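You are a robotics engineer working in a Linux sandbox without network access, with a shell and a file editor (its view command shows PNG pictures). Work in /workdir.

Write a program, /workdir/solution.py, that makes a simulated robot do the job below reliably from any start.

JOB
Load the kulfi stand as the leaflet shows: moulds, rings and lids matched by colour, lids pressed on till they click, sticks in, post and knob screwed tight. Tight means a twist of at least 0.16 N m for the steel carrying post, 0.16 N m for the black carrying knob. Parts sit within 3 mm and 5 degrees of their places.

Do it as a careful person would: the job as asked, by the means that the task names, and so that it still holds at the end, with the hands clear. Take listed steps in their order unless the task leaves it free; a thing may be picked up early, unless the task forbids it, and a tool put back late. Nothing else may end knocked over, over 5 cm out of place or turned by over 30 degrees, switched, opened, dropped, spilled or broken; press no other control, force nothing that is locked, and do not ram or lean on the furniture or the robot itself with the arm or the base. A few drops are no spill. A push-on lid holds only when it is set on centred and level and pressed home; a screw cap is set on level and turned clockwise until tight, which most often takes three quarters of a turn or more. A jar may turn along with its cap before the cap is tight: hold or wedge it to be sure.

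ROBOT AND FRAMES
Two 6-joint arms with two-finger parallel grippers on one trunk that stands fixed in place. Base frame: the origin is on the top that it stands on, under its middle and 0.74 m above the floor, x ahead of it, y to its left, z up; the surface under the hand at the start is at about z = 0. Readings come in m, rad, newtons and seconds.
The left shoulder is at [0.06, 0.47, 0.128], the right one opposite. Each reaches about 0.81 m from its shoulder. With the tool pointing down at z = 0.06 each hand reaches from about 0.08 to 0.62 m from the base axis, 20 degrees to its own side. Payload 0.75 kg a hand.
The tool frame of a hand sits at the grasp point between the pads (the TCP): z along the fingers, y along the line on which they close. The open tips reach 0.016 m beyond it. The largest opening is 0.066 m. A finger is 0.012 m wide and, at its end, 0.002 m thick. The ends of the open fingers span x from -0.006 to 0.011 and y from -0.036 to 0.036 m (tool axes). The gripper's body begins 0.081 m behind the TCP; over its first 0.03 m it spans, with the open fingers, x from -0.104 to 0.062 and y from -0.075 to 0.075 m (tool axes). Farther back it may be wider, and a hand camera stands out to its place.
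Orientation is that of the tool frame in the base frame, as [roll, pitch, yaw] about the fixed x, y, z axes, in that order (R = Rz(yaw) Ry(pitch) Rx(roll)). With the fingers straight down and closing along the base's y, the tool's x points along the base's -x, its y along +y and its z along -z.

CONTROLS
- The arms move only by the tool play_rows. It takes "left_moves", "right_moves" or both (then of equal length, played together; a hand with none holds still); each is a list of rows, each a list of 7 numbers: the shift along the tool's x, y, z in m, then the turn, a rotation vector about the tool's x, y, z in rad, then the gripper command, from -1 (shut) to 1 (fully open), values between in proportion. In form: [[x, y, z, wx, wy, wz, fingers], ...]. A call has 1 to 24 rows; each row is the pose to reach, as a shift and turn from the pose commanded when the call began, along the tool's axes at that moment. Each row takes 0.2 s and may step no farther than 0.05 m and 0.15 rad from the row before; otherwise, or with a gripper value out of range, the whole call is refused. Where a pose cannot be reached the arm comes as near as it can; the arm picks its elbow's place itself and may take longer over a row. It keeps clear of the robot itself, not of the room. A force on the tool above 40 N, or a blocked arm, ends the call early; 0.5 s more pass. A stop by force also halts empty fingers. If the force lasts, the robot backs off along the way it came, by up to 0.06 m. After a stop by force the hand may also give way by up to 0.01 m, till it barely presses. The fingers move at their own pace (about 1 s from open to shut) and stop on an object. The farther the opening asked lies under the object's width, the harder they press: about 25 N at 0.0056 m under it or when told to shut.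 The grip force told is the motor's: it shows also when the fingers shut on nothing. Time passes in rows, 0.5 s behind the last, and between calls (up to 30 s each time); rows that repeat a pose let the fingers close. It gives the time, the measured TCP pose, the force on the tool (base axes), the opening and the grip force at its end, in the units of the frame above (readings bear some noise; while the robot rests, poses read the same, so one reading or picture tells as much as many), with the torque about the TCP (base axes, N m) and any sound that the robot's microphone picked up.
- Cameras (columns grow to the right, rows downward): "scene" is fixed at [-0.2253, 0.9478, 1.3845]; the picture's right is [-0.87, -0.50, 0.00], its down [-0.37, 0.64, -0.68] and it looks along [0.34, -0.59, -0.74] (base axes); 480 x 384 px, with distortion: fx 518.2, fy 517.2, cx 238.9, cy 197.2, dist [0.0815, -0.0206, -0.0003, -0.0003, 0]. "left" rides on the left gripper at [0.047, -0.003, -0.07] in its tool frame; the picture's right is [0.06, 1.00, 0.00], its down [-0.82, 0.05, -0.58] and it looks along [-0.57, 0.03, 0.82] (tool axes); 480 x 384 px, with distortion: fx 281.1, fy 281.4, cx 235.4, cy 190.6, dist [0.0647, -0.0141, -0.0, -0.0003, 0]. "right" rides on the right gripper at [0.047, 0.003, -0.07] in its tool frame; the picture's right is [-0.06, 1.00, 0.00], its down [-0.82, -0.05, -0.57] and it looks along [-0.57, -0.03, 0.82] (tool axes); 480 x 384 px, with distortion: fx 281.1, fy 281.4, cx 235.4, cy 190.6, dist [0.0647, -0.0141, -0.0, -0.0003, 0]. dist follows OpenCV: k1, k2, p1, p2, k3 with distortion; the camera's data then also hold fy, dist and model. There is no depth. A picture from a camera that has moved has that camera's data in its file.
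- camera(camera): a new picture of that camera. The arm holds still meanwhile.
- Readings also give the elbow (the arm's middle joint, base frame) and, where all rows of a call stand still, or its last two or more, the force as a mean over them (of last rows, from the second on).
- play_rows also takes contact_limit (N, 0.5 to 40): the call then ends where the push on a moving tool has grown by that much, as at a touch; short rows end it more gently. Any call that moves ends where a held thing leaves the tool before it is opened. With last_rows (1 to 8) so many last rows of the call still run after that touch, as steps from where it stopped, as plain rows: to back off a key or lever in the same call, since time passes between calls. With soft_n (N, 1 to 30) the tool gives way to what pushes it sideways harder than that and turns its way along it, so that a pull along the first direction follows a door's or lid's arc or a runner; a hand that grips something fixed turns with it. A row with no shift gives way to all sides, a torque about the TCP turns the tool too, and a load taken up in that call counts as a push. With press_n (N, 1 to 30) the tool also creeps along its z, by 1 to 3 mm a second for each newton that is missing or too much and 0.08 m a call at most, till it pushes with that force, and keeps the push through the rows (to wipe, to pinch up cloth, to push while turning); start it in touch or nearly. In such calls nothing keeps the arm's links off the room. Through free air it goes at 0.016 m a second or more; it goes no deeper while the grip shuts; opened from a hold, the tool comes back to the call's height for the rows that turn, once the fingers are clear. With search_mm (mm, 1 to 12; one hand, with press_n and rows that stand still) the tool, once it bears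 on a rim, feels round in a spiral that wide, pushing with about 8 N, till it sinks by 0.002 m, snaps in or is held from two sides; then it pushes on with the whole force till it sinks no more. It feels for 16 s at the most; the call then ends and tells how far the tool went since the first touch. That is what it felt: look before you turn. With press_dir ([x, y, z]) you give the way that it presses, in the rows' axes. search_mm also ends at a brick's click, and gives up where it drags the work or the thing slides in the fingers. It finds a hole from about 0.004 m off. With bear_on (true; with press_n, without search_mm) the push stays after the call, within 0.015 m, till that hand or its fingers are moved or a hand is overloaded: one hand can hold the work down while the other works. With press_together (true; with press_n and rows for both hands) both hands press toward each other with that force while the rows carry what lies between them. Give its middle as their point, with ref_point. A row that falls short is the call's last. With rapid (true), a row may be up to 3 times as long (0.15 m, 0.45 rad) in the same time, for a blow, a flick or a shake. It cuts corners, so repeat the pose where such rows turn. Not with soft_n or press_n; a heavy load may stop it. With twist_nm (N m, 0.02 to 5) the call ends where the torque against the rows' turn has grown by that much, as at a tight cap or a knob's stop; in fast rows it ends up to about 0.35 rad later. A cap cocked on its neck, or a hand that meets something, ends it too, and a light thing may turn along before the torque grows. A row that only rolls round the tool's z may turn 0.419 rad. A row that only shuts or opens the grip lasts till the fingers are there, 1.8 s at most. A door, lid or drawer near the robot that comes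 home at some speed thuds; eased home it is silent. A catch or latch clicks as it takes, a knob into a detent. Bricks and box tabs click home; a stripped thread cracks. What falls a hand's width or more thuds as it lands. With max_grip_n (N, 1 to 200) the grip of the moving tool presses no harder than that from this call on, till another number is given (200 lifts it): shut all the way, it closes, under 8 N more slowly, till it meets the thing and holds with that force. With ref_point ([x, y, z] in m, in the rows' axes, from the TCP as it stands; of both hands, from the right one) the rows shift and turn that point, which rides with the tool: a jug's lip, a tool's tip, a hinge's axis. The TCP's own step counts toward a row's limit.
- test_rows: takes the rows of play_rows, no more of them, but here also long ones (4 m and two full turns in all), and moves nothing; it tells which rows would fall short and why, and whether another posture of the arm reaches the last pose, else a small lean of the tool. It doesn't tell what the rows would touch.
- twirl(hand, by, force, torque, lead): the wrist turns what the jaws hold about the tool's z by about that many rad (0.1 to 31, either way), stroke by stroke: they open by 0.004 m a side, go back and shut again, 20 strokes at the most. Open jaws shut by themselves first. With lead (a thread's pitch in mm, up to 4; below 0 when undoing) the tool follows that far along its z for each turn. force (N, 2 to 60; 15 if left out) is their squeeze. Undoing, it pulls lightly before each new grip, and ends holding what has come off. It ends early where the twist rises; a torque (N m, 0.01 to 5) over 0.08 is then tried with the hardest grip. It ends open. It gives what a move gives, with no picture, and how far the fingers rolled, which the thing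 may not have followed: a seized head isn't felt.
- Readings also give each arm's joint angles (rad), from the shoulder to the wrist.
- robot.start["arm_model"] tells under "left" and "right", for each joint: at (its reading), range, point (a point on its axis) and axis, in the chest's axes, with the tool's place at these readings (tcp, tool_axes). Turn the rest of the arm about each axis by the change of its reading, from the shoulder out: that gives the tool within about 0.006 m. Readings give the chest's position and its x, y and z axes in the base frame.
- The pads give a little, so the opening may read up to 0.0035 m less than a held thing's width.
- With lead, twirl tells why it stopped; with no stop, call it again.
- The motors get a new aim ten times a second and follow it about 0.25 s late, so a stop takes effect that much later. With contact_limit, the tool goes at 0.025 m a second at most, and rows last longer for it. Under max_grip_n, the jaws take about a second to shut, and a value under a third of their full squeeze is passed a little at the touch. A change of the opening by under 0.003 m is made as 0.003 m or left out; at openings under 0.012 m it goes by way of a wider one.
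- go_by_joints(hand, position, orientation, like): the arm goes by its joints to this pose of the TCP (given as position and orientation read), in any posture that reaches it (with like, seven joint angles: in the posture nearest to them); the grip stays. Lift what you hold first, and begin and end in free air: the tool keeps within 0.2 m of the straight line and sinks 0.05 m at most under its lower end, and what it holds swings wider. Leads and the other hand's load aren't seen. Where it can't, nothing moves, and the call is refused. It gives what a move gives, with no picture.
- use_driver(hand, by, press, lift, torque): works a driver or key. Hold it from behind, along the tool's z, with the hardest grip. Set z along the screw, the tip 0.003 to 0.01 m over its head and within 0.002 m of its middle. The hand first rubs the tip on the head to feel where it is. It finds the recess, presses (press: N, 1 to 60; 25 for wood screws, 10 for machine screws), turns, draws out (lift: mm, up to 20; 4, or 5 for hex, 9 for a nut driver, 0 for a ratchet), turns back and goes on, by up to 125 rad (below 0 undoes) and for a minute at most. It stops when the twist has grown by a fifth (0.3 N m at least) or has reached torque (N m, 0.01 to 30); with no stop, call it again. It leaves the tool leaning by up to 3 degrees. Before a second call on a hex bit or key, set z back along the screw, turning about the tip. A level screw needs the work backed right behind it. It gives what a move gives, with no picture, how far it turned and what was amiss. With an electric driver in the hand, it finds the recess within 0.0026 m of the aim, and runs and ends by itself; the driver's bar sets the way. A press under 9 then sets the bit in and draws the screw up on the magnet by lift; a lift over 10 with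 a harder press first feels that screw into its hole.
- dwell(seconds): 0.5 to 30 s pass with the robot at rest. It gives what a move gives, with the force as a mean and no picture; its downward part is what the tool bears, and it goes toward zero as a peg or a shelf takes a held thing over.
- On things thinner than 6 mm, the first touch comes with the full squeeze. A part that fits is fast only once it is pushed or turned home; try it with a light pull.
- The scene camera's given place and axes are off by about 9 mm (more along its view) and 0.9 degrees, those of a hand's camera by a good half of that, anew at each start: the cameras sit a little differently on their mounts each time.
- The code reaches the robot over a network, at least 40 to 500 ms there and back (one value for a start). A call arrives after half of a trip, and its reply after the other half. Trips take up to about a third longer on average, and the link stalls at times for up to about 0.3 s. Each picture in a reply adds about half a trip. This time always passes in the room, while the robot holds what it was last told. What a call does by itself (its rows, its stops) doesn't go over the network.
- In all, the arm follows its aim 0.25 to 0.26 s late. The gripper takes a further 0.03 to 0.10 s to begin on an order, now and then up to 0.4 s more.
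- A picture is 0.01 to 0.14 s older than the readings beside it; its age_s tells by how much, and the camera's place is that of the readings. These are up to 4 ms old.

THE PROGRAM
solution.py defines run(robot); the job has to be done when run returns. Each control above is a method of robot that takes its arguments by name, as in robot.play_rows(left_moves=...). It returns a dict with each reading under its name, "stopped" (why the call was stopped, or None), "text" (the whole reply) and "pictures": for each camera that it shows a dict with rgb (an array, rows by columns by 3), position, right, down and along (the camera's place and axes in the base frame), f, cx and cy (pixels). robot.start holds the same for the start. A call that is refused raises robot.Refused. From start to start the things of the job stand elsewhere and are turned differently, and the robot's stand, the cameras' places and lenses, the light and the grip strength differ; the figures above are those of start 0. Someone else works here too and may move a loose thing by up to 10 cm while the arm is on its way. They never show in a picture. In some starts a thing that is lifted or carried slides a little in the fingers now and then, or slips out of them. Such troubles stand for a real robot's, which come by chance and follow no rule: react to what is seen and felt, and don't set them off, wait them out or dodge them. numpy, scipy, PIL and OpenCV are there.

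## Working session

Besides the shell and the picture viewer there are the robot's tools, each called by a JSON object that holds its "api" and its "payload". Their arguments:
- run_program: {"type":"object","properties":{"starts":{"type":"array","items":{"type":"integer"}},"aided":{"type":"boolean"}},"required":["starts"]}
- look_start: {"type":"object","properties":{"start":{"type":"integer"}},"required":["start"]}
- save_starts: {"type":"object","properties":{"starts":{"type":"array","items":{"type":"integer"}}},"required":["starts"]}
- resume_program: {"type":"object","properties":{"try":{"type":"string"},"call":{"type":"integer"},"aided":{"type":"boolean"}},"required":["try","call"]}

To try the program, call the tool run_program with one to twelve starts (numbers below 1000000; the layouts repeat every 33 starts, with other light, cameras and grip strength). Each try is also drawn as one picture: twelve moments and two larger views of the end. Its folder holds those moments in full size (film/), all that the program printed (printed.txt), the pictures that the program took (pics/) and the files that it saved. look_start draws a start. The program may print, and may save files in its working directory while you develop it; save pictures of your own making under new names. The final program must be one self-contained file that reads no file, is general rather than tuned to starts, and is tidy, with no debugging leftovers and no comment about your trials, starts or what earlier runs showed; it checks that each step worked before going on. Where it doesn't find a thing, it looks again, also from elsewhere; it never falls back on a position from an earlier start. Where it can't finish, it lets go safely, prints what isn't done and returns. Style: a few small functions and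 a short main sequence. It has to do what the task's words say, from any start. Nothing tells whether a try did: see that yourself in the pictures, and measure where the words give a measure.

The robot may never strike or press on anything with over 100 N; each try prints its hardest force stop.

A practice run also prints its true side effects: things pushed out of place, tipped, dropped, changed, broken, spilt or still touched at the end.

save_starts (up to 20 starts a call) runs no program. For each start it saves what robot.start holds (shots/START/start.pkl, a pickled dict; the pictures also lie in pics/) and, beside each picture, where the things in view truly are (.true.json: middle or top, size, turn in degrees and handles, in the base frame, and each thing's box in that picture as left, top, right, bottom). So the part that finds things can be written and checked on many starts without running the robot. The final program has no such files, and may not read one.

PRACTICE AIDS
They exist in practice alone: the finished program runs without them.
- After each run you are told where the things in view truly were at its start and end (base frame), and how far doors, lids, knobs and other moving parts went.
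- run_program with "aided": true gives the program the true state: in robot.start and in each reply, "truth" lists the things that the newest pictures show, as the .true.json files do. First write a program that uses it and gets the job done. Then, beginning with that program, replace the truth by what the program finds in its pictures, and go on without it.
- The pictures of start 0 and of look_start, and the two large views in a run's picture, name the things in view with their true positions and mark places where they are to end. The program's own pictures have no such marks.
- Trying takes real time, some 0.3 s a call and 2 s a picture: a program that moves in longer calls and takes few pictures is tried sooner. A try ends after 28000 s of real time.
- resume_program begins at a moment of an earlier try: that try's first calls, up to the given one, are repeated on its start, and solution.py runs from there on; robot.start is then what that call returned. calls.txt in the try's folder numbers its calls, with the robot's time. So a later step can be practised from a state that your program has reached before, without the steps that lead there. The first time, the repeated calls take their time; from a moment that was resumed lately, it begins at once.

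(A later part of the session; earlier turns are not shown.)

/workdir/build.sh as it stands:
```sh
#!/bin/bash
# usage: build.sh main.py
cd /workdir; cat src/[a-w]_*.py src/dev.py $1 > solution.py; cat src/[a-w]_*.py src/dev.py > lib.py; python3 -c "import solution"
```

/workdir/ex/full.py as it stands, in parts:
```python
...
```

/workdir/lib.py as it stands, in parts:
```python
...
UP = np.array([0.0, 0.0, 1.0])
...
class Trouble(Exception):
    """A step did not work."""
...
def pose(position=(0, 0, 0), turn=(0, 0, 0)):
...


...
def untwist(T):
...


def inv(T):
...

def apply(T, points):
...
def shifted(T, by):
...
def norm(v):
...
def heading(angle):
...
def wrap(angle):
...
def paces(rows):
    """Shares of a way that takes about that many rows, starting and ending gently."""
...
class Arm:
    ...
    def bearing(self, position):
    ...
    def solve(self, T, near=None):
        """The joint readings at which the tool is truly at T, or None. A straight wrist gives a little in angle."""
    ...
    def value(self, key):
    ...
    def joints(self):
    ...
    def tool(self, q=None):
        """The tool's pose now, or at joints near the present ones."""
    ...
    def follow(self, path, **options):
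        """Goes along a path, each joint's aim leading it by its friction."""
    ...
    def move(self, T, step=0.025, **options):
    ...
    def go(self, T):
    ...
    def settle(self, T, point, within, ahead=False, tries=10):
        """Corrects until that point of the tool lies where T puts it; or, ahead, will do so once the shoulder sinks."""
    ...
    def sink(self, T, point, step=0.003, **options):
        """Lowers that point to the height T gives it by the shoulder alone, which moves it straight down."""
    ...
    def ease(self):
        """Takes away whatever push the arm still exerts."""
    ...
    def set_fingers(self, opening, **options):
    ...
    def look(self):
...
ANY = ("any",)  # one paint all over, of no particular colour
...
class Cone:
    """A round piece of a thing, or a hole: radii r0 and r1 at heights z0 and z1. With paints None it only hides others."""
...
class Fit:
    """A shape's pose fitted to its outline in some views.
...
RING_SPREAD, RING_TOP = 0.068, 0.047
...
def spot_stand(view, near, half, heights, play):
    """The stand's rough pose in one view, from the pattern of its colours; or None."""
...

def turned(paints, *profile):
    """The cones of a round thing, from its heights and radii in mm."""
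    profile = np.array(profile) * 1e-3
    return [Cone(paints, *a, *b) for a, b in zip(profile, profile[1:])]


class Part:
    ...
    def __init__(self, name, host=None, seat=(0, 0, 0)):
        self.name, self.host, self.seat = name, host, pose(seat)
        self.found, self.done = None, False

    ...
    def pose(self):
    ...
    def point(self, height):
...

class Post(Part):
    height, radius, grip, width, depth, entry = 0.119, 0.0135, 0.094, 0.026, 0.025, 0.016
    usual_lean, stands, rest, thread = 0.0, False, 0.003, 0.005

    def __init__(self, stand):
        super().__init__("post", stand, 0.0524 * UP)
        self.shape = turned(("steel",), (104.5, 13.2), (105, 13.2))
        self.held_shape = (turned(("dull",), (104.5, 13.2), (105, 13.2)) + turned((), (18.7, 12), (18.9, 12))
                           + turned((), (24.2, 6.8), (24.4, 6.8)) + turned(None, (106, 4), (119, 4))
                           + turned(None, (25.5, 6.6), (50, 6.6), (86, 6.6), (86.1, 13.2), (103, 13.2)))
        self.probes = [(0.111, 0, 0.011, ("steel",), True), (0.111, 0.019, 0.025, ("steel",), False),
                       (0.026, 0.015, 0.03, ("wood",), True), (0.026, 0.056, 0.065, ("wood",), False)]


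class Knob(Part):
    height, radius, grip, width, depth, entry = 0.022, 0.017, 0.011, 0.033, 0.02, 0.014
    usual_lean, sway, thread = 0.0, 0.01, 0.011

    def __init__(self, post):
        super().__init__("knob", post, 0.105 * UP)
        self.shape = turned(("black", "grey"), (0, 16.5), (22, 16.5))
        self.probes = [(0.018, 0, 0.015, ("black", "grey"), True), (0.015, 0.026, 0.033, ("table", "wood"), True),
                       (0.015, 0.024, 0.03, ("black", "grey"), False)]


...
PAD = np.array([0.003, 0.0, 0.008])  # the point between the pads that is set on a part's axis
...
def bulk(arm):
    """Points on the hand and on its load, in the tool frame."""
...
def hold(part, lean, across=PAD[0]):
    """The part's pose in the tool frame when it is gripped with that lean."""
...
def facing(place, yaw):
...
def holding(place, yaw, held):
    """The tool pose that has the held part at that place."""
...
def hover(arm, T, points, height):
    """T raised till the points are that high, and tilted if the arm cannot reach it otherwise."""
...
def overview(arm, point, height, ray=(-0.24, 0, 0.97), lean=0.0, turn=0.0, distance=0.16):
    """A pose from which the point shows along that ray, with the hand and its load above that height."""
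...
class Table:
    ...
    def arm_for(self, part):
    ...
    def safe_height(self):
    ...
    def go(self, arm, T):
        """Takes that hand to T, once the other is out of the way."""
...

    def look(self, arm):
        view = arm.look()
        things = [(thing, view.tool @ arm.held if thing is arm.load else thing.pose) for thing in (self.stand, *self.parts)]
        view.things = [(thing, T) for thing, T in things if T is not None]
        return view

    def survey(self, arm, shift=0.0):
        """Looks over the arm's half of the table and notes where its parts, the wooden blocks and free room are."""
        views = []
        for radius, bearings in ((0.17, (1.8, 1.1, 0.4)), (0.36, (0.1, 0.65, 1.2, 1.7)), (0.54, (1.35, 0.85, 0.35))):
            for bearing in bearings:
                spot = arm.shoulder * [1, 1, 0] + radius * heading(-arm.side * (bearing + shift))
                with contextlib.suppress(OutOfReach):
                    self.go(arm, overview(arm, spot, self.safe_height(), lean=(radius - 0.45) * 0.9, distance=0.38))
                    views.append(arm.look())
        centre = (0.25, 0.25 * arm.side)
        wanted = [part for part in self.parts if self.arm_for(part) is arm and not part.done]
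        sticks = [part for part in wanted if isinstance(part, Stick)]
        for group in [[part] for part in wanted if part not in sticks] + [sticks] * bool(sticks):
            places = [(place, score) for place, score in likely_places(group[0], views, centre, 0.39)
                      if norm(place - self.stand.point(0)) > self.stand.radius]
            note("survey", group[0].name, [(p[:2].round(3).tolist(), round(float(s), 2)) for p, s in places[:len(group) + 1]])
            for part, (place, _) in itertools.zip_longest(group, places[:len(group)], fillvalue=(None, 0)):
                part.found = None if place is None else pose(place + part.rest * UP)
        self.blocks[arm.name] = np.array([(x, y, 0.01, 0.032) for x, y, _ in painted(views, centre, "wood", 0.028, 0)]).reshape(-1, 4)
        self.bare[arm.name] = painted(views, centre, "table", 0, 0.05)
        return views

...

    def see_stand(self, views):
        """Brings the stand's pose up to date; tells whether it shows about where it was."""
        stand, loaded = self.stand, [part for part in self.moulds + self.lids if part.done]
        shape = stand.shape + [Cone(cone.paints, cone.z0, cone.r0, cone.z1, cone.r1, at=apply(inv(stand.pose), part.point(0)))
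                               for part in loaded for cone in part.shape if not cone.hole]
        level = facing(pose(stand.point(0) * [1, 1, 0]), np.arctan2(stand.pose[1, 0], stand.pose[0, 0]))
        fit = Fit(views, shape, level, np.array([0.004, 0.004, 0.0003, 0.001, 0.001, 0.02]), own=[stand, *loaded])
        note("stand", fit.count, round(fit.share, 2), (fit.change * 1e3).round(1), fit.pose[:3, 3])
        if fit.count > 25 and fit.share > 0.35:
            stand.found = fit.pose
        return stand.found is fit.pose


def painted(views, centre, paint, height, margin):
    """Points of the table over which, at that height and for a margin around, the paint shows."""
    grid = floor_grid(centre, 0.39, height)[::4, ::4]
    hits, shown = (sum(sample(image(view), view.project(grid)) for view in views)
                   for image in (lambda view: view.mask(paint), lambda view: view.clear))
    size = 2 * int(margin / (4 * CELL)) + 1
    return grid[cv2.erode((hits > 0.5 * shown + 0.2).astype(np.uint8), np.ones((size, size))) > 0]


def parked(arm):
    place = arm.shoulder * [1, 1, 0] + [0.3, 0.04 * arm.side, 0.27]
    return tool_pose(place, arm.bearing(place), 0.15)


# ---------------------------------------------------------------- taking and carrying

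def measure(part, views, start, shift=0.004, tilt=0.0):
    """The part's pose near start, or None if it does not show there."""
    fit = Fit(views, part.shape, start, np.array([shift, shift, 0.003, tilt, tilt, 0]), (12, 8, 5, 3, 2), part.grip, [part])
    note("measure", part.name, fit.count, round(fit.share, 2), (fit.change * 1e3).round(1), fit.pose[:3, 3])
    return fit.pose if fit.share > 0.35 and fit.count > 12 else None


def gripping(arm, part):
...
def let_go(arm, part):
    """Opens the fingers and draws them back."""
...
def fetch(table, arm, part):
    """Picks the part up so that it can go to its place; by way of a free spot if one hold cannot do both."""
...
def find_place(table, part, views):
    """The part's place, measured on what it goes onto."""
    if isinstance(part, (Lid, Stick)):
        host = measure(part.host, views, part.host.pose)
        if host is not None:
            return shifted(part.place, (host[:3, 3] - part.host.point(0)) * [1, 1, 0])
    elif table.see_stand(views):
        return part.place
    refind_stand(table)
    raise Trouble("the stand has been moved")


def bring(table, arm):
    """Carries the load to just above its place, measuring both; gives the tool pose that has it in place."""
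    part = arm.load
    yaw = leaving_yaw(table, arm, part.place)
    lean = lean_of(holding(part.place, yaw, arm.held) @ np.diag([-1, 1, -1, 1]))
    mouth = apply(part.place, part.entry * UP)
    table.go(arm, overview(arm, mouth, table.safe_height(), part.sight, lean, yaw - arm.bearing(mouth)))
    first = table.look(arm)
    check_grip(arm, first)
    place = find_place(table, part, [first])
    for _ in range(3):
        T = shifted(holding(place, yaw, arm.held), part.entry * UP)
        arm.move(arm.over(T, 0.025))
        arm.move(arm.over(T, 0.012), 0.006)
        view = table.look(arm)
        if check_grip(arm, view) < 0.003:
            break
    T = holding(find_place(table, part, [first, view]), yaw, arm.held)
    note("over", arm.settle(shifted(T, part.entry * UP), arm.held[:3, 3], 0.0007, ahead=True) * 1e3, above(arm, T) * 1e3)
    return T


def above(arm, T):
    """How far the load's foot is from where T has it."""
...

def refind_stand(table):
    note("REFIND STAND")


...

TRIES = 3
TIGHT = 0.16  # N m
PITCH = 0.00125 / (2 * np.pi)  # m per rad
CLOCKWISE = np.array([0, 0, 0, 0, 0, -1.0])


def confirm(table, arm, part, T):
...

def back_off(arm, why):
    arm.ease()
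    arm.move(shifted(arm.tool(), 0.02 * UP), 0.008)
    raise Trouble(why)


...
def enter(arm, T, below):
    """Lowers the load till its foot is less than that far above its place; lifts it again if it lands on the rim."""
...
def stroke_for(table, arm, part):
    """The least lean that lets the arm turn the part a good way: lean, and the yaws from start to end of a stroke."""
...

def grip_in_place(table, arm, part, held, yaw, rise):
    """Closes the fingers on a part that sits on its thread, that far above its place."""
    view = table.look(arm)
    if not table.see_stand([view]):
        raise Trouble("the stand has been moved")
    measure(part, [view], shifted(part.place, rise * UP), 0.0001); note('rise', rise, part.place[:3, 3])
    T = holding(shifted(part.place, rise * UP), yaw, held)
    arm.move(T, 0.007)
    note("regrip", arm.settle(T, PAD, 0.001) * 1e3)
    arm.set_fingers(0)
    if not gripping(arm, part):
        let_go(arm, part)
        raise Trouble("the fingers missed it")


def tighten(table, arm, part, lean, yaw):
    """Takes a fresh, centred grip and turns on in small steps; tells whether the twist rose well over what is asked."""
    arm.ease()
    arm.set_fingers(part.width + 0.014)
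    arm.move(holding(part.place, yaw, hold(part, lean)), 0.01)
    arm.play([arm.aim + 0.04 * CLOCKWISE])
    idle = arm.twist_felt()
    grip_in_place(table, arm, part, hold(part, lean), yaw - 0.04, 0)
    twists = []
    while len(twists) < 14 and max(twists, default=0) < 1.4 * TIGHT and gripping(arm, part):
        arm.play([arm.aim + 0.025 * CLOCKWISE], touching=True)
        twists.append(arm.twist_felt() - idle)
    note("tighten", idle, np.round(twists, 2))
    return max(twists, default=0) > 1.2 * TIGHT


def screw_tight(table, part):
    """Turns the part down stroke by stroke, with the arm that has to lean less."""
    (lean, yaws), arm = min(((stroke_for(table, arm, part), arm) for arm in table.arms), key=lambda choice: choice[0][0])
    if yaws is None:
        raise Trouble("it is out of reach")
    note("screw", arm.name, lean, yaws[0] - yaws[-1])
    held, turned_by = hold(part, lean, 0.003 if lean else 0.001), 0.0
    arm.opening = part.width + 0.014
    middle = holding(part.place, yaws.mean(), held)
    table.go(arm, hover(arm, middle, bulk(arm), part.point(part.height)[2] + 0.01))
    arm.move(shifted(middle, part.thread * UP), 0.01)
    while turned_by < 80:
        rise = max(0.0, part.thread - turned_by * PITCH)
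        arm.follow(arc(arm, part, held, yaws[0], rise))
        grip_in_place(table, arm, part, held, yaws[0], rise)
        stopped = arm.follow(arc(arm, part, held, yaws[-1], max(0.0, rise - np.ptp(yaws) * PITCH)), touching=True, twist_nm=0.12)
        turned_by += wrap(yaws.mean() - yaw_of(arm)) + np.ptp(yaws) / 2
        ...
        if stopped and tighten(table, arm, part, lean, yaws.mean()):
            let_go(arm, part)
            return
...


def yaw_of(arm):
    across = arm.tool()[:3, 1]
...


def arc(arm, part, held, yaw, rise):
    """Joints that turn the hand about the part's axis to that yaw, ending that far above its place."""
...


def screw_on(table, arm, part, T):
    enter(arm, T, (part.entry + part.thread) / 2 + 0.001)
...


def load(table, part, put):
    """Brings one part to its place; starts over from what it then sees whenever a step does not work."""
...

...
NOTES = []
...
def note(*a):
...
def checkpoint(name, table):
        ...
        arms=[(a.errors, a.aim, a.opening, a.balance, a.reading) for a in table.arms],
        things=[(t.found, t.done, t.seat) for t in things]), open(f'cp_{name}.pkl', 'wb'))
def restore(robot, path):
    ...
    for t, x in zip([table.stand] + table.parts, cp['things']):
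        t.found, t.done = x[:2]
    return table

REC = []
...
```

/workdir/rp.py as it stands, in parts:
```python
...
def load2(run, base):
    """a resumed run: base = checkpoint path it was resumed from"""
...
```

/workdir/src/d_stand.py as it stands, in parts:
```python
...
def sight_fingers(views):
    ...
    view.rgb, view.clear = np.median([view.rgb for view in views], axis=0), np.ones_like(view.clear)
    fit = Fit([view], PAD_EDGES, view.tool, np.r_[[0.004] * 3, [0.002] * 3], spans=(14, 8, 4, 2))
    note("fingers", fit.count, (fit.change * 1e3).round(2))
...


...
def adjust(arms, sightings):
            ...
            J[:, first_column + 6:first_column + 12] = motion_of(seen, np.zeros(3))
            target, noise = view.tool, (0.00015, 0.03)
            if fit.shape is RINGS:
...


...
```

```bash
cd /workdir && python3 - <<'E'
def sub(f,a,b,n=1):
    s=open(f).read(); assert s.count(a)>=1,(f,a); open(f,'w').write(s.replace(a,b) if n==0 else s.replace(a,b,n))
sub('src/d_stand.py','np.r_[[0.004] * 3, [0.002] * 3]','np.r_[[0.004] * 3, [0.008] * 3]')
sub('src/d_stand.py','(0.00015, 0.03)','(0.00005, 0.01)')
E
./build.sh ex/full.py; python3 t1.py | tr -s ' ' | grep -v '^ \[' | cut -c1-260
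```

```text
007_start1 20 rms 1.36 -> 1.57 [0.8 0.8] [0.4998 0.0736]
 | fingers 64 [ 0.47 0.26 0.41 0.77 -1.32 -1.21] | fingers 64 [ 0.59 0.3 0.13 1.55 -1.54 -1.96] | fingers 64 [ 0.05 0.04 0.04 -0.08 -1.06 -0.22] | fingers 64 [ 0.07 0.03 0.03 0.58 -1.49 -0.99]
007_start15 20 rms 1.58 -> 1.86 [0.9 1.2] [0.4798 0.1159]
 | fingers 64 [ 0.33 0.4 -0.06 3.16 3.82 -1.62] | fingers 64 [ 0.79 0.08 -0.52 5.32 -0.92 -6.72] | fingers 64 [ 0.03 0.08 0.02 2. 3.88 -0.39] | fingers 64 [ 0.08 -0.04 -0.05 4.12 -0.92 -5.06]
007_start18 20 rms 1.84 -> 2.32 [1.8 2. ] [-0.3819 -0.207 ]
 | fingers 64 [-0.84 -0.76 -0.2 -2.08 -0.14 1.12] | fingers 64 [-0.97 0.45 -0.3 7.5 0.5 -1.19] | fingers 64 [-0.09 -0.15 -0.03 -0.35 -0.43 -0.89] | fingers 64 [-0.14 0.16 0. 5.91 0.33 0.56]
007_start24 16 rms 3.45 -> 3.70 [0.6 1. ] [ 0.0745 -0.1381]
 | fingers 64 [ 0.62 -0.39 0.35 0.3 1.46 0.87] | fingers 64 [ 0.03 -1.01 -0.41 6.09 -0.58 -2.01] | fingers 64 [ 0.04 -0.02 0.01 1.34 1.59 -0. ] | fingers 64 [ 0.03 -1.01 -0.41 6.09 -0.58 -2.01]
007_start29 20 rms 1.82 -> 2.05 [1.2 0.8] [-0.2453 0.3714]
 | fingers 64 [-0.65 0.72 -0.52 -1.1 -2.09 1.51] | fingers 64 [ 0.36 0.48 0.11 7.02 0.73 -1.24] | fingers 64 [-0.04 0.11 -0.04 -2.21 -2.1 2.38] | fingers 64 [0.02 0.07 0.02 5.98 0.72 0.15]
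007_start9 20 rms 1.99 -> 2.38 [1.1 1.3] [0.8682 0.206 ]
 | fingers 64 [ 0.75 -0.69 0.26 -1.77 -0.73 -1.82] | fingers 64 [ 0.77 -0.32 -0.71 -7.61 -0.54 5.32] | fingers 64 [ 0.07 -0.1 0.04 -0.94 -0.51 -2.66] | fingers 64 [ 0.06 -0.03 -0.03 -6.16 -0.24 3.37]
010_start4 20 rms 2.14 -> 2.40 [1.4 1.3] [0.208 0.167]
 | fingers 64 [-0.6 -0.29 0.68 -3.9 0.65 -2.23] | fingers 64 [-0.16 0.83 -0.33 3.35 0.27 -0.17] | fingers 64 [-0.09 -0.13 0.1 -3.21 0.56 -2.99] | fingers 64 [-0.05 0.16 -0.02 2.01 0.29 2.05]
021_start18 20 rms 2.11 -> 2.53 [1.8 2. ] [-0.343 -0.101]
 | fingers 64 [-0.82 -0.78 0. -2.04 -0.15 0.98] | fingers 64 [-0.89 0.59 -0.29 6.5 0.05 -0.94] | fingers 64 [-0.07 -0.16 -0.01 -0.73 -0.33 -0.73] | fingers 64 [-0.11 0.17 0.01 4.53 -0.27 1.3 ]
021_start4 20 rms 1.95 -> 2.22 [1.2 1.6] [0.2705 0.0825]
 | fingers 64 [-0.41 -0.26 0.51 -4.47 0.61 -1.92] | fingers 64 [-0.23 0.99 -0.5 3.34 1.19 0.43] | fingers 64 [-0.08 -0.12 0.08 -3.75 0.57 -2.7 ] | fingers 64 [-0.05 0.19 -0.04 1.13 1.1 2.14]
022_start34 20 rms 1.65 -> 2.16 [1.6 1.3] [-0.0193 -0.7331]
 | fingers 64 [ 0.91 -0.55 0.89 6.76 -1.13 -7.09] | fingers 64 [-0.7 -0.77 0.06 2.27 1.63 1.92] | fingers 64 [ 0.08 -0.09 0.07 6.72 -1.02 -6.41] | fingers 64 [-0.04 -0.08 -0. 3.82 0.81 0.49]
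022_start38 20 rms 2.97 -> 3.35 [1.3 1.7] [0.6388 0.6913]
 | fingers 64 [-0.05 0.9 -0.13 1.75 -2.53 -2.96] | fingers 64 [ 1.32 0.64 -0.43 -2.42 -2.61 3.32] | fingers 64 [ 0.01 0.13 -0.03 -0.54 -2.5 -0.73] | fingers 64 [ 0.12 0.06 -0.04 -3.03 -2.35 3.42]
022_start51 20 rms 2.12 -> 2.27 [0.9 1. ] [ 0.5893 -0.1354]
 | fingers 64 [ 0.69 -0.46 0.36 -3.38 -0.66 4.08] | fingers 64 [ 0.33 0.05 0.26 8.41 -1.97 -6.96] | fingers 64 [ 0.07 -0.05 0.03 -1.92 -0.34 2.05] | fingers 64 [ 0.07 -0.01 0.04 7.2 -1.6 -5.06]
```

```bash
cd /workdir && python3 - <<'E'
def sub(f,a,b,n=1):
    s=open(f).read(); assert s.count(a)>=1,(f,a); open(f,'w').write(s.replace(a,b) if n==0 else s.replace(a,b,n))
def cut(f,a,b,new):
    s=open(f).read(); i=s.index(a); j=s.index(b,i) if b else len(s); open(f,'w').write(s[:i]+new+s[j:])
sub('src/e_parts.py','self.found, self.done = None, False','self.found, self.done, self.misses = None, False, 0')
sub('src/e_parts.py','0.022, 0.017, 0.011, 0.033, 0.02, 0.014','0.024, 0.017, 0.011, 0.0335, 0.02, 0.014')
sub('src/e_parts.py','''turned(("black", "grey"), (0, 16.5), (22, 16.5))''','''turned(ANY, (0, 16.9), (21.6, 16.9), (23.6, 15))''')
cut('src/g_work.py','    def see_stand(self, views):','def painted','''    def see_stand(self, views):
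        """Brings the stand's pose up to date; tells whether it shows about where it was."""
        stand, loaded = self.stand, [part for part in self.moulds + self.lids if part.done]
        shape = stand.shape + [Cone(cone.paints, cone.z0, cone.r0, cone.z1, cone.r1, at=apply(inv(stand.pose), part.point(0)))
                               for part in loaded for cone in part.shape if not cone.hole]
        level = facing(pose(stand.point(0) * [1, 1, 0]), np.arctan2(stand.pose[1, 0], stand.pose[0, 0]))
        play, fits = np.array([0.004, 0.004, 0.0003, 0.001, 0.001, 0.03]), []
        for shift in (np.zeros(3), *0.007 * heading(np.arange(6) * np.pi / 3)):
            fits.append(Fit(views, shape, shifted(level, shift), play, own=[stand, *loaded]))
            if fits[0].share > 0.38 and norm(fits[0].change[:3]) < 0.003:
                break
        fit = max(fits, key=lambda fit: fit.count)
        note("stand", len(fits), fit.count, round(fit.share, 2), (untwist(inv(level) @ fit.pose) * 1e3).round(1), fit.pose[:3, 3])
        if fit.count > 25 and fit.share > 0.32:
            stand.found = fit.pose
        return stand.found is fit.pose

    def refind_stand(self, arm):
        """Looks for the stand from high above, by the topmost thing of each colour."""
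        heights = [max([RING_TOP] + [part.point(part.height)[2] for part in pair if part.done]) - 0.004
                   for pair in zip(self.moulds, self.lids)]
        before = self.stand.found
        for turn, distance in ((0, 0.3), (0.8, 0.38), (-0.8, 0.38)):
            self.go(arm, overview(arm, apply(before, 0.08 * UP), self.safe_height(), (0.05, 0, 1), turn=turn, distance=distance))
            view = self.look(arm)
            rough = spot_stand(view, before[:2, 3], 0.14, heights, np.array([0.015, 0.015, 1e-5, 1e-5, 1e-5, 0.1]))
            note("refind", rough is not None and untwist(inv(before) @ rough))
            self.stand.found = before if rough is None else rough
            self.place_things(view)
            if self.see_stand([view]):
                return
        self.stand.found = before
        raise Trouble("the stand is nowhere to be seen")


''')
cut('src/g_work.py','    def look(self, arm):','    def survey','''    def look(self, arm):
        return self.place_things(arm.look())

    def place_things(self, view):
        arm = view.arm
        things = [(thing, view.tool @ arm.held if thing is arm.load else thing.pose) for thing in (self.stand, *self.parts)]
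        view.things = [(thing, T) for thing, T in things if T is not None]
        return view

''')
sub('src/h_carry.py','''    refind_stand(table)
''','''    table.refind_stand(views[0].arm)
''')
cut('src/h_carry.py','\n\ndef refind_stand(table):',None,'')
sub('src/h_carry.py','''    T = holding(find_place(table, part, [first, view]), yaw, arm.held)
''','''    nudge = NUDGES[part.misses % len(NUDGES)] * heading(yaw)
    T = holding(shifted(find_place(table, part, [first, view]), nudge), yaw, arm.held)
''')
sub('src/h_carry.py','''def measure(part''','''NUDGES = (0, 0.0015, -0.0015, 0.003, -0.003)  # along the line of sight, where a picture tells least


def measure(part''')
sub('src/i_put.py','TRIES = 3','TRIES = 6')
sub('src/i_put.py','''def back_off(arm, why):
''','''def back_off(arm, why):
    arm.load.misses += 1
''')
cut('src/i_put.py','def grip_in_place','def tighten','''def grip_in_place(table, arm, part, held, yaw):
    """Closes the fingers on a part that sits on its thread."""
    view = table.look(arm)
    if not table.see_stand([view]):
        table.refind_stand(arm)
        raise Trouble("the stand has been moved")
    place = shifted(part.place, part.rise * UP)
    f = Fit([view], part.body, place, np.array([.003, .003, .003, 0, 0, 0]), own=[part]); note('rise', part.rise * 1e3, f.count, round(f.share, 2), (f.pose - place)[:3, 3] * 1e3)
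    T = holding(place, yaw, held)
    arm.move(T, 0.007)
    note("regrip", arm.settle(T, PAD, 0.0008) * 1e3, arm.tool()[:2, 2] * 1e3)
    arm.ease()
    arm.set_fingers(0)
    if not gripping(arm, part):
        raise Trouble("the fingers missed it")
    view = table.look(arm); f = Fit([view], part.body, place, np.array([.003, .003, .003, 0, 0, 0]), own=[part]); note('gripped', f.count, round(f.share, 2), (f.pose - place)[:3, 3] * 1e3, apply(inv(view.tool) @ f.pose, part.grip * UP) * 1e3)


''')
sub('src/i_put.py','grip_in_place(table, arm, part, hold(part, lean), yaw - 0.04, 0)','grip_in_place(table, arm, part, hold(part, lean), yaw - 0.04)')
sub('src/i_put.py','arm.set_fingers(part.width + 0.014)\n    arm.move(holding(part.place, yaw, hold(part, lean)), 0.01)','arm.set_fingers(part.width + 0.02)\n    arm.move(holding(shifted(part.place, part.rise * UP), yaw, hold(part, lean)), 0.01)')
cut('src/i_put.py','def screw_tight','def yaw_of','''def stroke(table, arm, part, held, yaws):
    """Grips the part and turns it from the first yaw to the last; tells whether it got stiff on the way."""
    arm.follow(arc(arm, part, held, yaws[0]))
    grip_in_place(table, arm, part, held, yaws[0])
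    before = apply(arm.tool(), held[:3, 3])
    stiff = arm.follow(arc(arm, part, held, yaws[-1], np.ptp(yaws) * PITCH), touching=True, twist_nm=0.12)
    part.turned += wrap(yaws.mean() - yaw_of(arm)) + np.ptp(yaws) / 2
    drag = (apply(arm.tool(), held[:3, 3]) - before) * [1, 1, 0]
    table.stand.found = shifted(table.stand.found, 0.7 * drag)
    note("stroke", bool(stiff), part.turned, arm.value("torque"), arm.value("contact_force"), arm.value("width"), drag * 1e3)
    return stiff


def screw_tight(table, part):
    """Turns the part down stroke by stroke, with the arm that has to lean less."""
    (lean, yaws), arm = min(((stroke_for(table, arm, part), arm) for arm in table.arms), key=lambda choice: choice[0][0])
    if yaws is None:
        raise Trouble("it is out of reach")
    note("screw", arm.name, lean, yaws[0] - yaws[-1])
    held, arm.opening = hold(part, lean, 0.003 if lean else 0.001), part.width + 0.02
    middle = holding(shifted(part.place, part.rise * UP), yaws.mean(), held)
    table.go(arm, hover(arm, middle, bulk(arm), part.point(part.height)[2] + part.rise + 0.01))
    if not table.see_stand([table.look(arm)]):
        table.refind_stand(arm)
        raise Trouble("the stand has been moved")
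    arm.move(holding(shifted(part.place, part.rise * UP), yaws.mean(), held), 0.01)
    try:
        while not (stroke(table, arm, part, held, yaws) and tighten(table, arm, part, lean, yaws.mean())):
            if part.turned > part.thread / PITCH + 30:
                raise Trouble("it does not get tight")
            arm.ease()
            arm.set_fingers(part.width + 0.02)
    finally:
        let_go(arm, part)


''')
cut('src/i_put.py','def arc(','def screw_on','''def arc(arm, part, held, yaw, drop=0.0):
    """Joints that turn the hand about the part's axis to that yaw, sinking by drop."""
    middle = arm.bearing(part.place[:3, 3])
    start, path = middle + wrap(yaw_of(arm) - middle), [arm.joints()]
    if held[2, 2] < -0.9999:
        return [path[0] + share * (start - yaw) * CLOCKWISE for share in paces(abs(yaw - start) / 0.13)]
    first = pose(apply(arm.tool(), held[:3, 3]))
    for share in paces(abs(yaw - start) / 0.09):
        path.append(arm.solve(holding(shifted(first, -share * drop * UP), start + share * (yaw - start), held), path[-1]))
        if path[-1] is None:
            return None
    return path[1:]


''')
cut('src/i_put.py','def screw_on',None,'''def set_on_thread(table, arm, part, T):
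    enter(arm, T, (part.entry + part.thread) / 2 + 0.001)
    arm.sink(shifted(T, (part.thread - 0.001) * UP), arm.held[:3, 3]); note('down', above(arm, T) * 1e3, arm.value('contact_force'))
    let_go(arm, part)
    part.done = True


def load(table, part, put):
    """Brings one part to its place."""
    arm = table.arm_for(part)
    if arm.load is None or not gripping(arm, part):
        arm.load = None
        fetch(table, arm, part)
    put(table, arm, part, bring(table, arm))


def insist(step, table, part, *more):
    """Does a step; starts it over from what then shows whenever it does not work."""
    for _ in range(TRIES):
        try:
            return step(table, part, *more)
        except Trouble as trouble:
            note(f"TROUBLE {part.name}: {trouble}")
            print(f"{part.name}: {trouble}")
    raise Trouble(f"giving up on the {part.name}")
''')
sub('src/e_parts.py','''class Post(Part):''','''class Screwed(Part):
    """A part that goes down a thread of that length."""

    usual_lean, thread, turned = 0.0, 0.0, 0.0

    @property
    def rise(self):
        return max(0.0, self.thread - self.turned * PITCH)


class Post(Screwed):''')
sub('src/e_parts.py','usual_lean, stands, rest, thread = 0.0, False, 0.003, 0.005','stands, rest, thread = False, 0.003, 0.005')
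sub('src/e_parts.py','class Knob(Part):','class Knob(Screwed):')
sub('src/e_parts.py','usual_lean, sway, thread = 0.0, 0.01, 0.011','sway, thread = 0.01, 0.011')
sub('src/i_put.py','PITCH = 0.00125 / (2 * np.pi)  # m per rad\n','')
sub('src/e_parts.py','def turned(paints','PITCH = 0.00125 / (2 * np.pi)  # m per rad\n\n\ndef lathed(paints')
s=open('src/e_parts.py').read().replace('turned(','lathed(');open('src/e_parts.py','w').write(s)
sub('ex/full.py',"screw_on","set_on_thread",0)
sub('ex/full.py',"load(table, part, put)","insist(load, table, part, put)\n                if isinstance(part, Screwed): checkpoint(name + '_on', table); insist(screw_tight, table, part)")
sub('src/dev.py',"things=[(t.found, t.done, t.seat) for t in things]","things=[(t.found, t.done, t.seat, getattr(t, 'turned', 0)) for t in things]")
sub('src/dev.py',"        t.found, t.done = x[:2]\n","        t.found, t.done = x[:2]\n        if isinstance(t, Screwed): t.turned = x[3] if len(x) > 3 else 30 * t.done\n")
E
cat ex/full.py; ./build.sh ex/full.py; cat > t1.py <<'E'
from rp import *
import lib
for run,base,ids in (('025_start38','024_start38/cp_post.pkl',(15,42,45,55)),('023_start38','022_start38/cp_lids.pkl',None)):
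    log,extra,table,V,P=load2(run,'/workdir/runs/'+base)
    true=table.stand.found
    heights=[0.105]*6
    for i in ids or list(V)[:12]:
        v=V[i]
        r=spot_stand(v,true[:2,3]+[.03,.04],0.14,heights,np.array([0.015, 0.015, 1e-5, 1e-5, 1e-5, 0.1]))
        print(run,i,v.tool[:3,3],None if r is None else (untwist(inv(true)@r)*1e3).round(1))
        if r is not None:
            table.stand.found=r; table.place_things(v); table.see_stand([v]); print('    ',lib.NOTES[-1]); table.stand.found=true
E
python3 t1.py
```

```text
def run(robot):
    robot = Logged(robot)
    try:
        path = resume_path(robot)
        if path: table = restore(robot, path); arms = table.arms
        else:
            arms = [Arm(robot, n) for n in ('left', 'right')]
            table = Table(arms)
            table.stand.found = calibrate(arms)
            table.survey(table.right); table.survey(table.left)
            checkpoint('surveyed', table)
        for name, group, put in (('moulds', table.moulds, seat_mould), ('lids', table.lids, press_lid), ('sticks', table.sticks, push_stick), ('post', [table.post], set_on_thread), ('knob', [table.knob], set_on_thread)):
            shoulder = table.arm_for(group[0]).shoulder
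            for part in sorted(group, key=lambda part: -norm(part.place[:3, 3] - shoulder)):
                if not part.done: note('=====', part.name); insist(load, table, part, put)
                if isinstance(part, Screwed): checkpoint(name + '_on', table); insist(screw_tight, table, part)
            checkpoint(name, table)
            if name == STOP: break
        table.go(table.busy, parked(table.busy))
    except Trouble as t:
        note('FAILED', t); print('FAILED', t)
    finally:
        dump(errors=[a.errors for a in arms])
STOP = 'knob'
025_start38 15 [0.3209 0.0186 0.2646] [ -0.1  -1.    0.4  -0.1  -0.  -14.3]
        0 stand 1 159 0.52 [-0.8  1.  -0.3 -0.1  0.1  9.9] [ 0.3165  0.0271 -0.0003]
025_start38 42 [0.3164 0.0347 0.1864] [-6.3  1.7  0.4 -0.1 -0.  48.9]
        0 stand 7 118 0.36 [-0.4  0.1 -0.3 -0.2  0.4  5.6] [ 0.3185  0.0329 -0.0003]
025_start38 45 [0.3138 0.0313 0.253 ] [-6.7  2.5  0.4 -0.1 -0.  68.4]
        0 stand 1 158 0.45 [  0.2  -0.2  -0.3  -0.1   0.1 -13. ] [ 0.319   0.0327 -0.0003]
025_start38 55 [0.3205 0.0156 0.2358] None
023_start38 2 [ 0.4527 -0.2322  0.1699] None
023_start38 4 [ 0.4222 -0.2475  0.1359] None
023_start38 13 [0.3061 0.0596 0.2284] None
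023_start38 16 [0.3167 0.0933 0.1986] None
023_start38 30 [0.3076 0.0669 0.195 ] None
023_start38 31 [0.3075 0.0669 0.195 ] None
023_start38 33 [ 0.4511 -0.1787  0.1855] None
023_start38 35 [ 0.4243 -0.1958  0.1349] None
023_start38 42 [0.3478 0.0059 0.2504] None
023_start38 45 [0.3767 0.0592 0.2044] None
023_start38 57 [0.3597 0.0314 0.1951] None
023_start38 58 [0.3595 0.0313 0.1961] None
```

{"api": "run_program", "payload": {"starts": [71,67,84,49]}}

```text
start 71: the program ran to its end; ended at 1552 s after 860 calls; force stops 0; side effects: none; picture: runs/026_start71/film.png
truly, at the start (base frame, m): kulfi stand middle [0.318, 0.027, 0.034], turned -91.0 degrees; red kulfi mould middle [0.382, 0.204, 0.054], turned -93.0 degrees; kulfi stick middle [0.451, -0.119, 0.051], turned -89.0 degrees; yellow kulfi mould middle [0.137, 0.21, 0.048], turned 45.0 degrees; kulfi stick middle [0.452, -0.174, 0.051], turned -89.0 degrees; green kulfi mould middle [0.457, 0.201, 0.054], turned -93.0 degrees; kulfi stick middle [0.454, -0.229, 0.051], turned -89.0 degrees; blue kulfi mould middle [0.215, 0.251, 0.048], turned -144.0 degrees; kulfi stick middle [0.511, -0.117, 0.051], turned -89.0 degrees; orange kulfi mould middle [0.386, 0.284, 0.054], turned -93.0 degrees; kulfi stick middle [0.512, -0.172, 0.051], turned -89.0 degrees; purple kulfi mould middle [0.461, 0.281, 0.054], turned -93.0 degrees; kulfi stick middle [0.514, -0.227, 0.051], turned -89.0 degrees; red mould lid middle [0.327, -0.203, 0.007], turned -117.0 degrees; yellow mould lid middle [0.116, -0.291, 0.007], turned 166.0 degrees; green mould lid middle [0.152, -0.087, 0.007], turned 163.0 degrees
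truly, at the end (base frame, m): kulfi stand middle [0.315, 0.03, 0.034], turned -92.0 degrees; red kulfi mould middle [0.312, -0.039, 0.056], turned -116.0 degrees; kulfi stick middle [0.255, -0.002, 0.101], turned -61.0 degrees; yellow kulfi mould middle [0.373, -0.006, 0.056], turned 61.0 degrees; kulfi stick middle [0.372, -0.006, 0.101], turned -67.0 degrees; green kulfi mould middle [0.374, 0.062, 0.056], turned -94.0 degrees; kulfi stick middle [0.317, 0.098, 0.101], turned -52.0 degrees; blue kulfi mould middle [0.317, 0.098, 0.056], turned -144.0 degrees; kulfi stick middle [0.312, -0.039, 0.101], turned -65.0 degrees; orange kulfi mould middle [0.257, 0.066, 0.056], turned -129.0 degrees; kulfi stick middle [0.257, 0.066, 0.101], turned -54.0 degrees; purple kulfi mould middle [0.254, -0.002, 0.056], turned -138.0 degrees; kulfi stick middle [0.374, 0.061, 0.101], turned -62.0 degrees; red mould lid middle [0.312, -0.039, 0.101], turned -103.0 degrees; yellow mould lid middle [0.373, -0.006, 0.101], turned 148.0 degrees; green mould lid middle [0.374, 0.062, 0.101], turned 128.0 degrees
post: it did not go in
post: it did not go in
knob: it did not go in
knob: it did not go in
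knob: it did not go in
knob: it did not go in
knob: it did not go in

start 67: the program ran to its end; ended at 1705 s after 1071 calls; force stops 0; side effects: none; picture: runs/026_start67/film.png
truly, at the start (base frame, m): kulfi stand middle [0.378, 0.005, 0.034], turned -95.0 degrees; red kulfi mould middle [0.327, 0.181, 0.054], turned -91.0 degrees; kulfi stick middle [0.387, -0.19, 0.051], turned -80.0 degrees; yellow kulfi mould middle [0.11, 0.292, 0.048], turned 72.0 degrees; kulfi stick middle [0.396, -0.244, 0.051], turned -80.0 degrees; kulfi stick middle [0.405, -0.299, 0.051], turned -80.0 degrees; blue kulfi mould middle [0.206, 0.06, 0.048], turned -62.0 degrees; kulfi stick middle [0.446, -0.18, 0.051], turned -80.0 degrees; orange kulfi mould middle [0.329, 0.261, 0.054], turned -91.0 degrees; kulfi stick middle [0.455, -0.234, 0.051], turned -80.0 degrees; kulfi stick middle [0.464, -0.289, 0.051], turned -80.0 degrees; red mould lid middle [0.297, -0.247, 0.007], turned -90.0 degrees; yellow mould lid middle [0.196, -0.325, 0.007], turned 61.0 degrees; green mould lid middle [0.103, -0.032, 0.007], turned -79.0 degrees; blue mould lid middle [0.366, -0.376, 0.007], turned -72.0 degrees; purple mould lid middle [0.128, -0.235, 0.007], turned -76.0 degrees
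truly, at the end (base frame, m): kulfi stand middle [0.378, 0.006, 0.034], turned -95.0 degrees; red kulfi mould middle [0.371, -0.062, 0.056], turned -85.0 degrees; kulfi stick middle [0.322, 0.046, 0.101], turned -60.0 degrees; yellow kulfi mould middle [0.433, -0.034, 0.056], turned 21.0 degrees; kulfi stick middle [0.44, 0.033, 0.101], turned -61.0 degrees; green kulfi mould middle [0.44, 0.034, 0.056], turned -102.0 degrees; kulfi stick middle [0.384, 0.074, 0.101], turned -45.0 degrees; blue kulfi mould middle [0.384, 0.073, 0.056], turned -40.0 degrees; kulfi stick middle [0.371, -0.062, 0.101], turned -66.0 degrees; orange kulfi mould middle [0.322, 0.045, 0.056], turned -112.0 degrees; kulfi stick middle [0.316, -0.023, 0.101], turned -50.0 degrees; purple kulfi mould middle [0.316, -0.023, 0.056], turned -121.0 degrees; kulfi stick middle [0.433, -0.034, 0.101], turned -48.0 degrees; red mould lid middle [0.371, -0.062, 0.101], turned -131.0 degrees; yellow mould lid middle [0.433, -0.034, 0.101], turned 90.0 degrees; green mould lid middle [0.44, 0.034, 0.101], turned -145.0 degrees
blue lid: it landed on the rim

start 84: the program ran to its end; ended at 1671 s after 975 calls; force stops 0; side effects: none; picture: runs/026_start84/film.png
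truly, at the start (base frame, m): kulfi stand middle [0.409, 0.077, 0.034], turned -79.0 degrees; red kulfi mould middle [0.37, 0.245, 0.054], turned -90.0 degrees; kulfi stick middle [0.482, -0.118, 0.051], turned -97.0 degrees; yellow kulfi mould middle [0.2, 0.369, 0.048], turned -92.0 degrees; kulfi stick middle [0.475, -0.173, 0.051], turned -97.0 degrees; green kulfi mould middle [0.445, 0.245, 0.054], turned -90.0 degrees; kulfi stick middle [0.469, -0.227, 0.051], turned -97.0 degrees; blue kulfi mould middle [0.137, 0.242, 0.048], turned -53.0 degrees; kulfi stick middle [0.541, -0.125, 0.051], turned -97.0 degrees; orange kulfi mould middle [0.414, 0.397, 0.048], turned 118.0 degrees; kulfi stick middle [0.535, -0.18, 0.051], turned -97.0 degrees; purple kulfi mould middle [0.445, 0.325, 0.054], turned -90.0 degrees; kulfi stick middle [0.528, -0.235, 0.051], turned -97.0 degrees; red mould lid middle [0.38, -0.232, 0.007], turned -105.0 degrees; yellow mould lid middle [0.089, -0.279, 0.007], turned -107.0 degrees; green mould lid middle [0.214, -0.015, 0.007], turned -167.0 degrees
truly, at the end (base frame, m): kulfi stand middle [0.409, 0.077, 0.034], turned -79.0 degrees; red kulfi mould middle [0.422, 0.009, 0.056], turned -106.0 degrees; kulfi stick middle [0.423, 0.01, 0.101], turned -85.0 degrees; yellow kulfi mould middle [0.474, 0.055, 0.056], turned 89.0 degrees; kulfi stick middle [0.474, 0.054, 0.101], turned -96.0 degrees; green kulfi mould middle [0.46, 0.122, 0.056], turned -102.0 degrees; kulfi stick middle [0.46, 0.121, 0.101], turned -89.0 degrees; blue kulfi mould middle [0.395, 0.143, 0.056], turned -20.0 degrees; kulfi stick middle [0.358, 0.033, 0.101], turned -70.0 degrees; orange kulfi mould middle [0.345, 0.099, 0.056], turned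 77.0 degrees; kulfi stick middle [0.345, 0.098, 0.101], turned -61.0 degrees; purple kulfi mould middle [0.358, 0.033, 0.056], turned -127.0 degrees; kulfi stick middle [0.395, 0.143, 0.101], turned -98.0 degrees; red mould lid middle [0.422, 0.009, 0.101], turned -106.0 degrees; yellow mould lid middle [0.474, 0.055, 0.101], turned -68.0 degrees; green mould lid middle [0.46, 0.122, 0.101], turned -166.0 degrees
post: it did not go in
post: the stand has been moved
knob: it has been moved
knob: the stand has been moved
knob: the left arm cannot reach
knob: the left arm cannot reach
knob: the left arm cannot reach
knob: the left arm cannot reach
knob: the left arm cannot reach
FAILED giving up on the knob

start 49: the program ran to its end; ended at 15689 s after 15128 calls; force stops 1, the hardest at 41 N; side effects: none; picture: runs/026_start49/film.png
truly, at the start (base frame, m): kulfi stand middle [0.409, -0.032, 0.034], turned 75.0 degrees; red kulfi mould middle [0.37, 0.145, 0.054], turned -90.0 degrees; kulfi stick middle [0.459, -0.25, 0.051], turned -88.0 degrees; kulfi stick middle [0.462, -0.305, 0.051], turned -88.0 degrees; green kulfi mould middle [0.445, 0.145, 0.054], turned -90.0 degrees; kulfi stick middle [0.464, -0.36, 0.051], turned -88.0 degrees; blue kulfi mould middle [0.153, 0.066, 0.048], turned 179.0 degrees; kulfi stick middle [0.519, -0.248, 0.051], turned -88.0 degrees; orange kulfi mould middle [0.334, 0.278, 0.048], turned 41.0 degrees; kulfi stick middle [0.521, -0.303, 0.051], turned -88.0 degrees; purple kulfi mould middle [0.445, 0.225, 0.054], turned -90.0 degrees; kulfi stick middle [0.524, -0.358, 0.051], turned -88.0 degrees; red mould lid middle [0.343, -0.293, 0.007], turned 117.0 degrees; yellow mould lid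 middle [0.209, -0.35, 0.007], turned -154.0 degrees; green mould lid middle [0.207, -0.068, 0.007], turned 147.0 degrees; blue mould lid middle [0.31, -0.446, 0.007], turned -114.0 degrees
truly, at the end (base frame, m): kulfi stand middle [0.403, -0.045, 0.034], turned 94.0 degrees; red kulfi mould middle [0.398, 0.023, 0.056], turned -75.0 degrees; kulfi stick middle [0.464, -0.074, 0.101], turned -55.0 degrees; yellow kulfi mould middle [0.341, -0.015, 0.056], turned -52.0 degrees; kulfi stick middle [0.341, -0.015, 0.101], turned -32.0 degrees; green kulfi mould middle [0.346, -0.083, 0.056], turned -93.0 degrees; kulfi stick middle [0.399, 0.023, 0.101], turned -29.0 degrees; blue kulfi mould middle [0.408, -0.113, 0.056], turned -129.0 degrees; kulfi stick middle [0.408, -0.113, 0.101], turned -49.0 degrees; orange kulfi mould middle [0.464, -0.075, 0.056], turned 26.0 degrees; kulfi stick middle [0.346, -0.084, 0.101], turned -29.0 degrees; purple kulfi mould middle [0.459, -0.007, 0.056], turned -88.0 degrees; kulfi stick middle [0.458, -0.007, 0.101], turned -37.0 degrees; red mould lid middle [0.398, 0.023, 0.101], turned 140.0 degrees; yellow mould lid middle [0.341, -0.015, 0.101], turned -114.0 degrees; green mould lid middle [0.346, -0.083, 0.101], turned -174.0 degrees
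orange lid: it did not click
post: it does not get tight
post: the right arm cannot reach
post: the right arm cannot reach
post: the right arm cannot reach
post: the right arm cannot reach
post: the right arm cannot reach
FAILED giving up on the post
```

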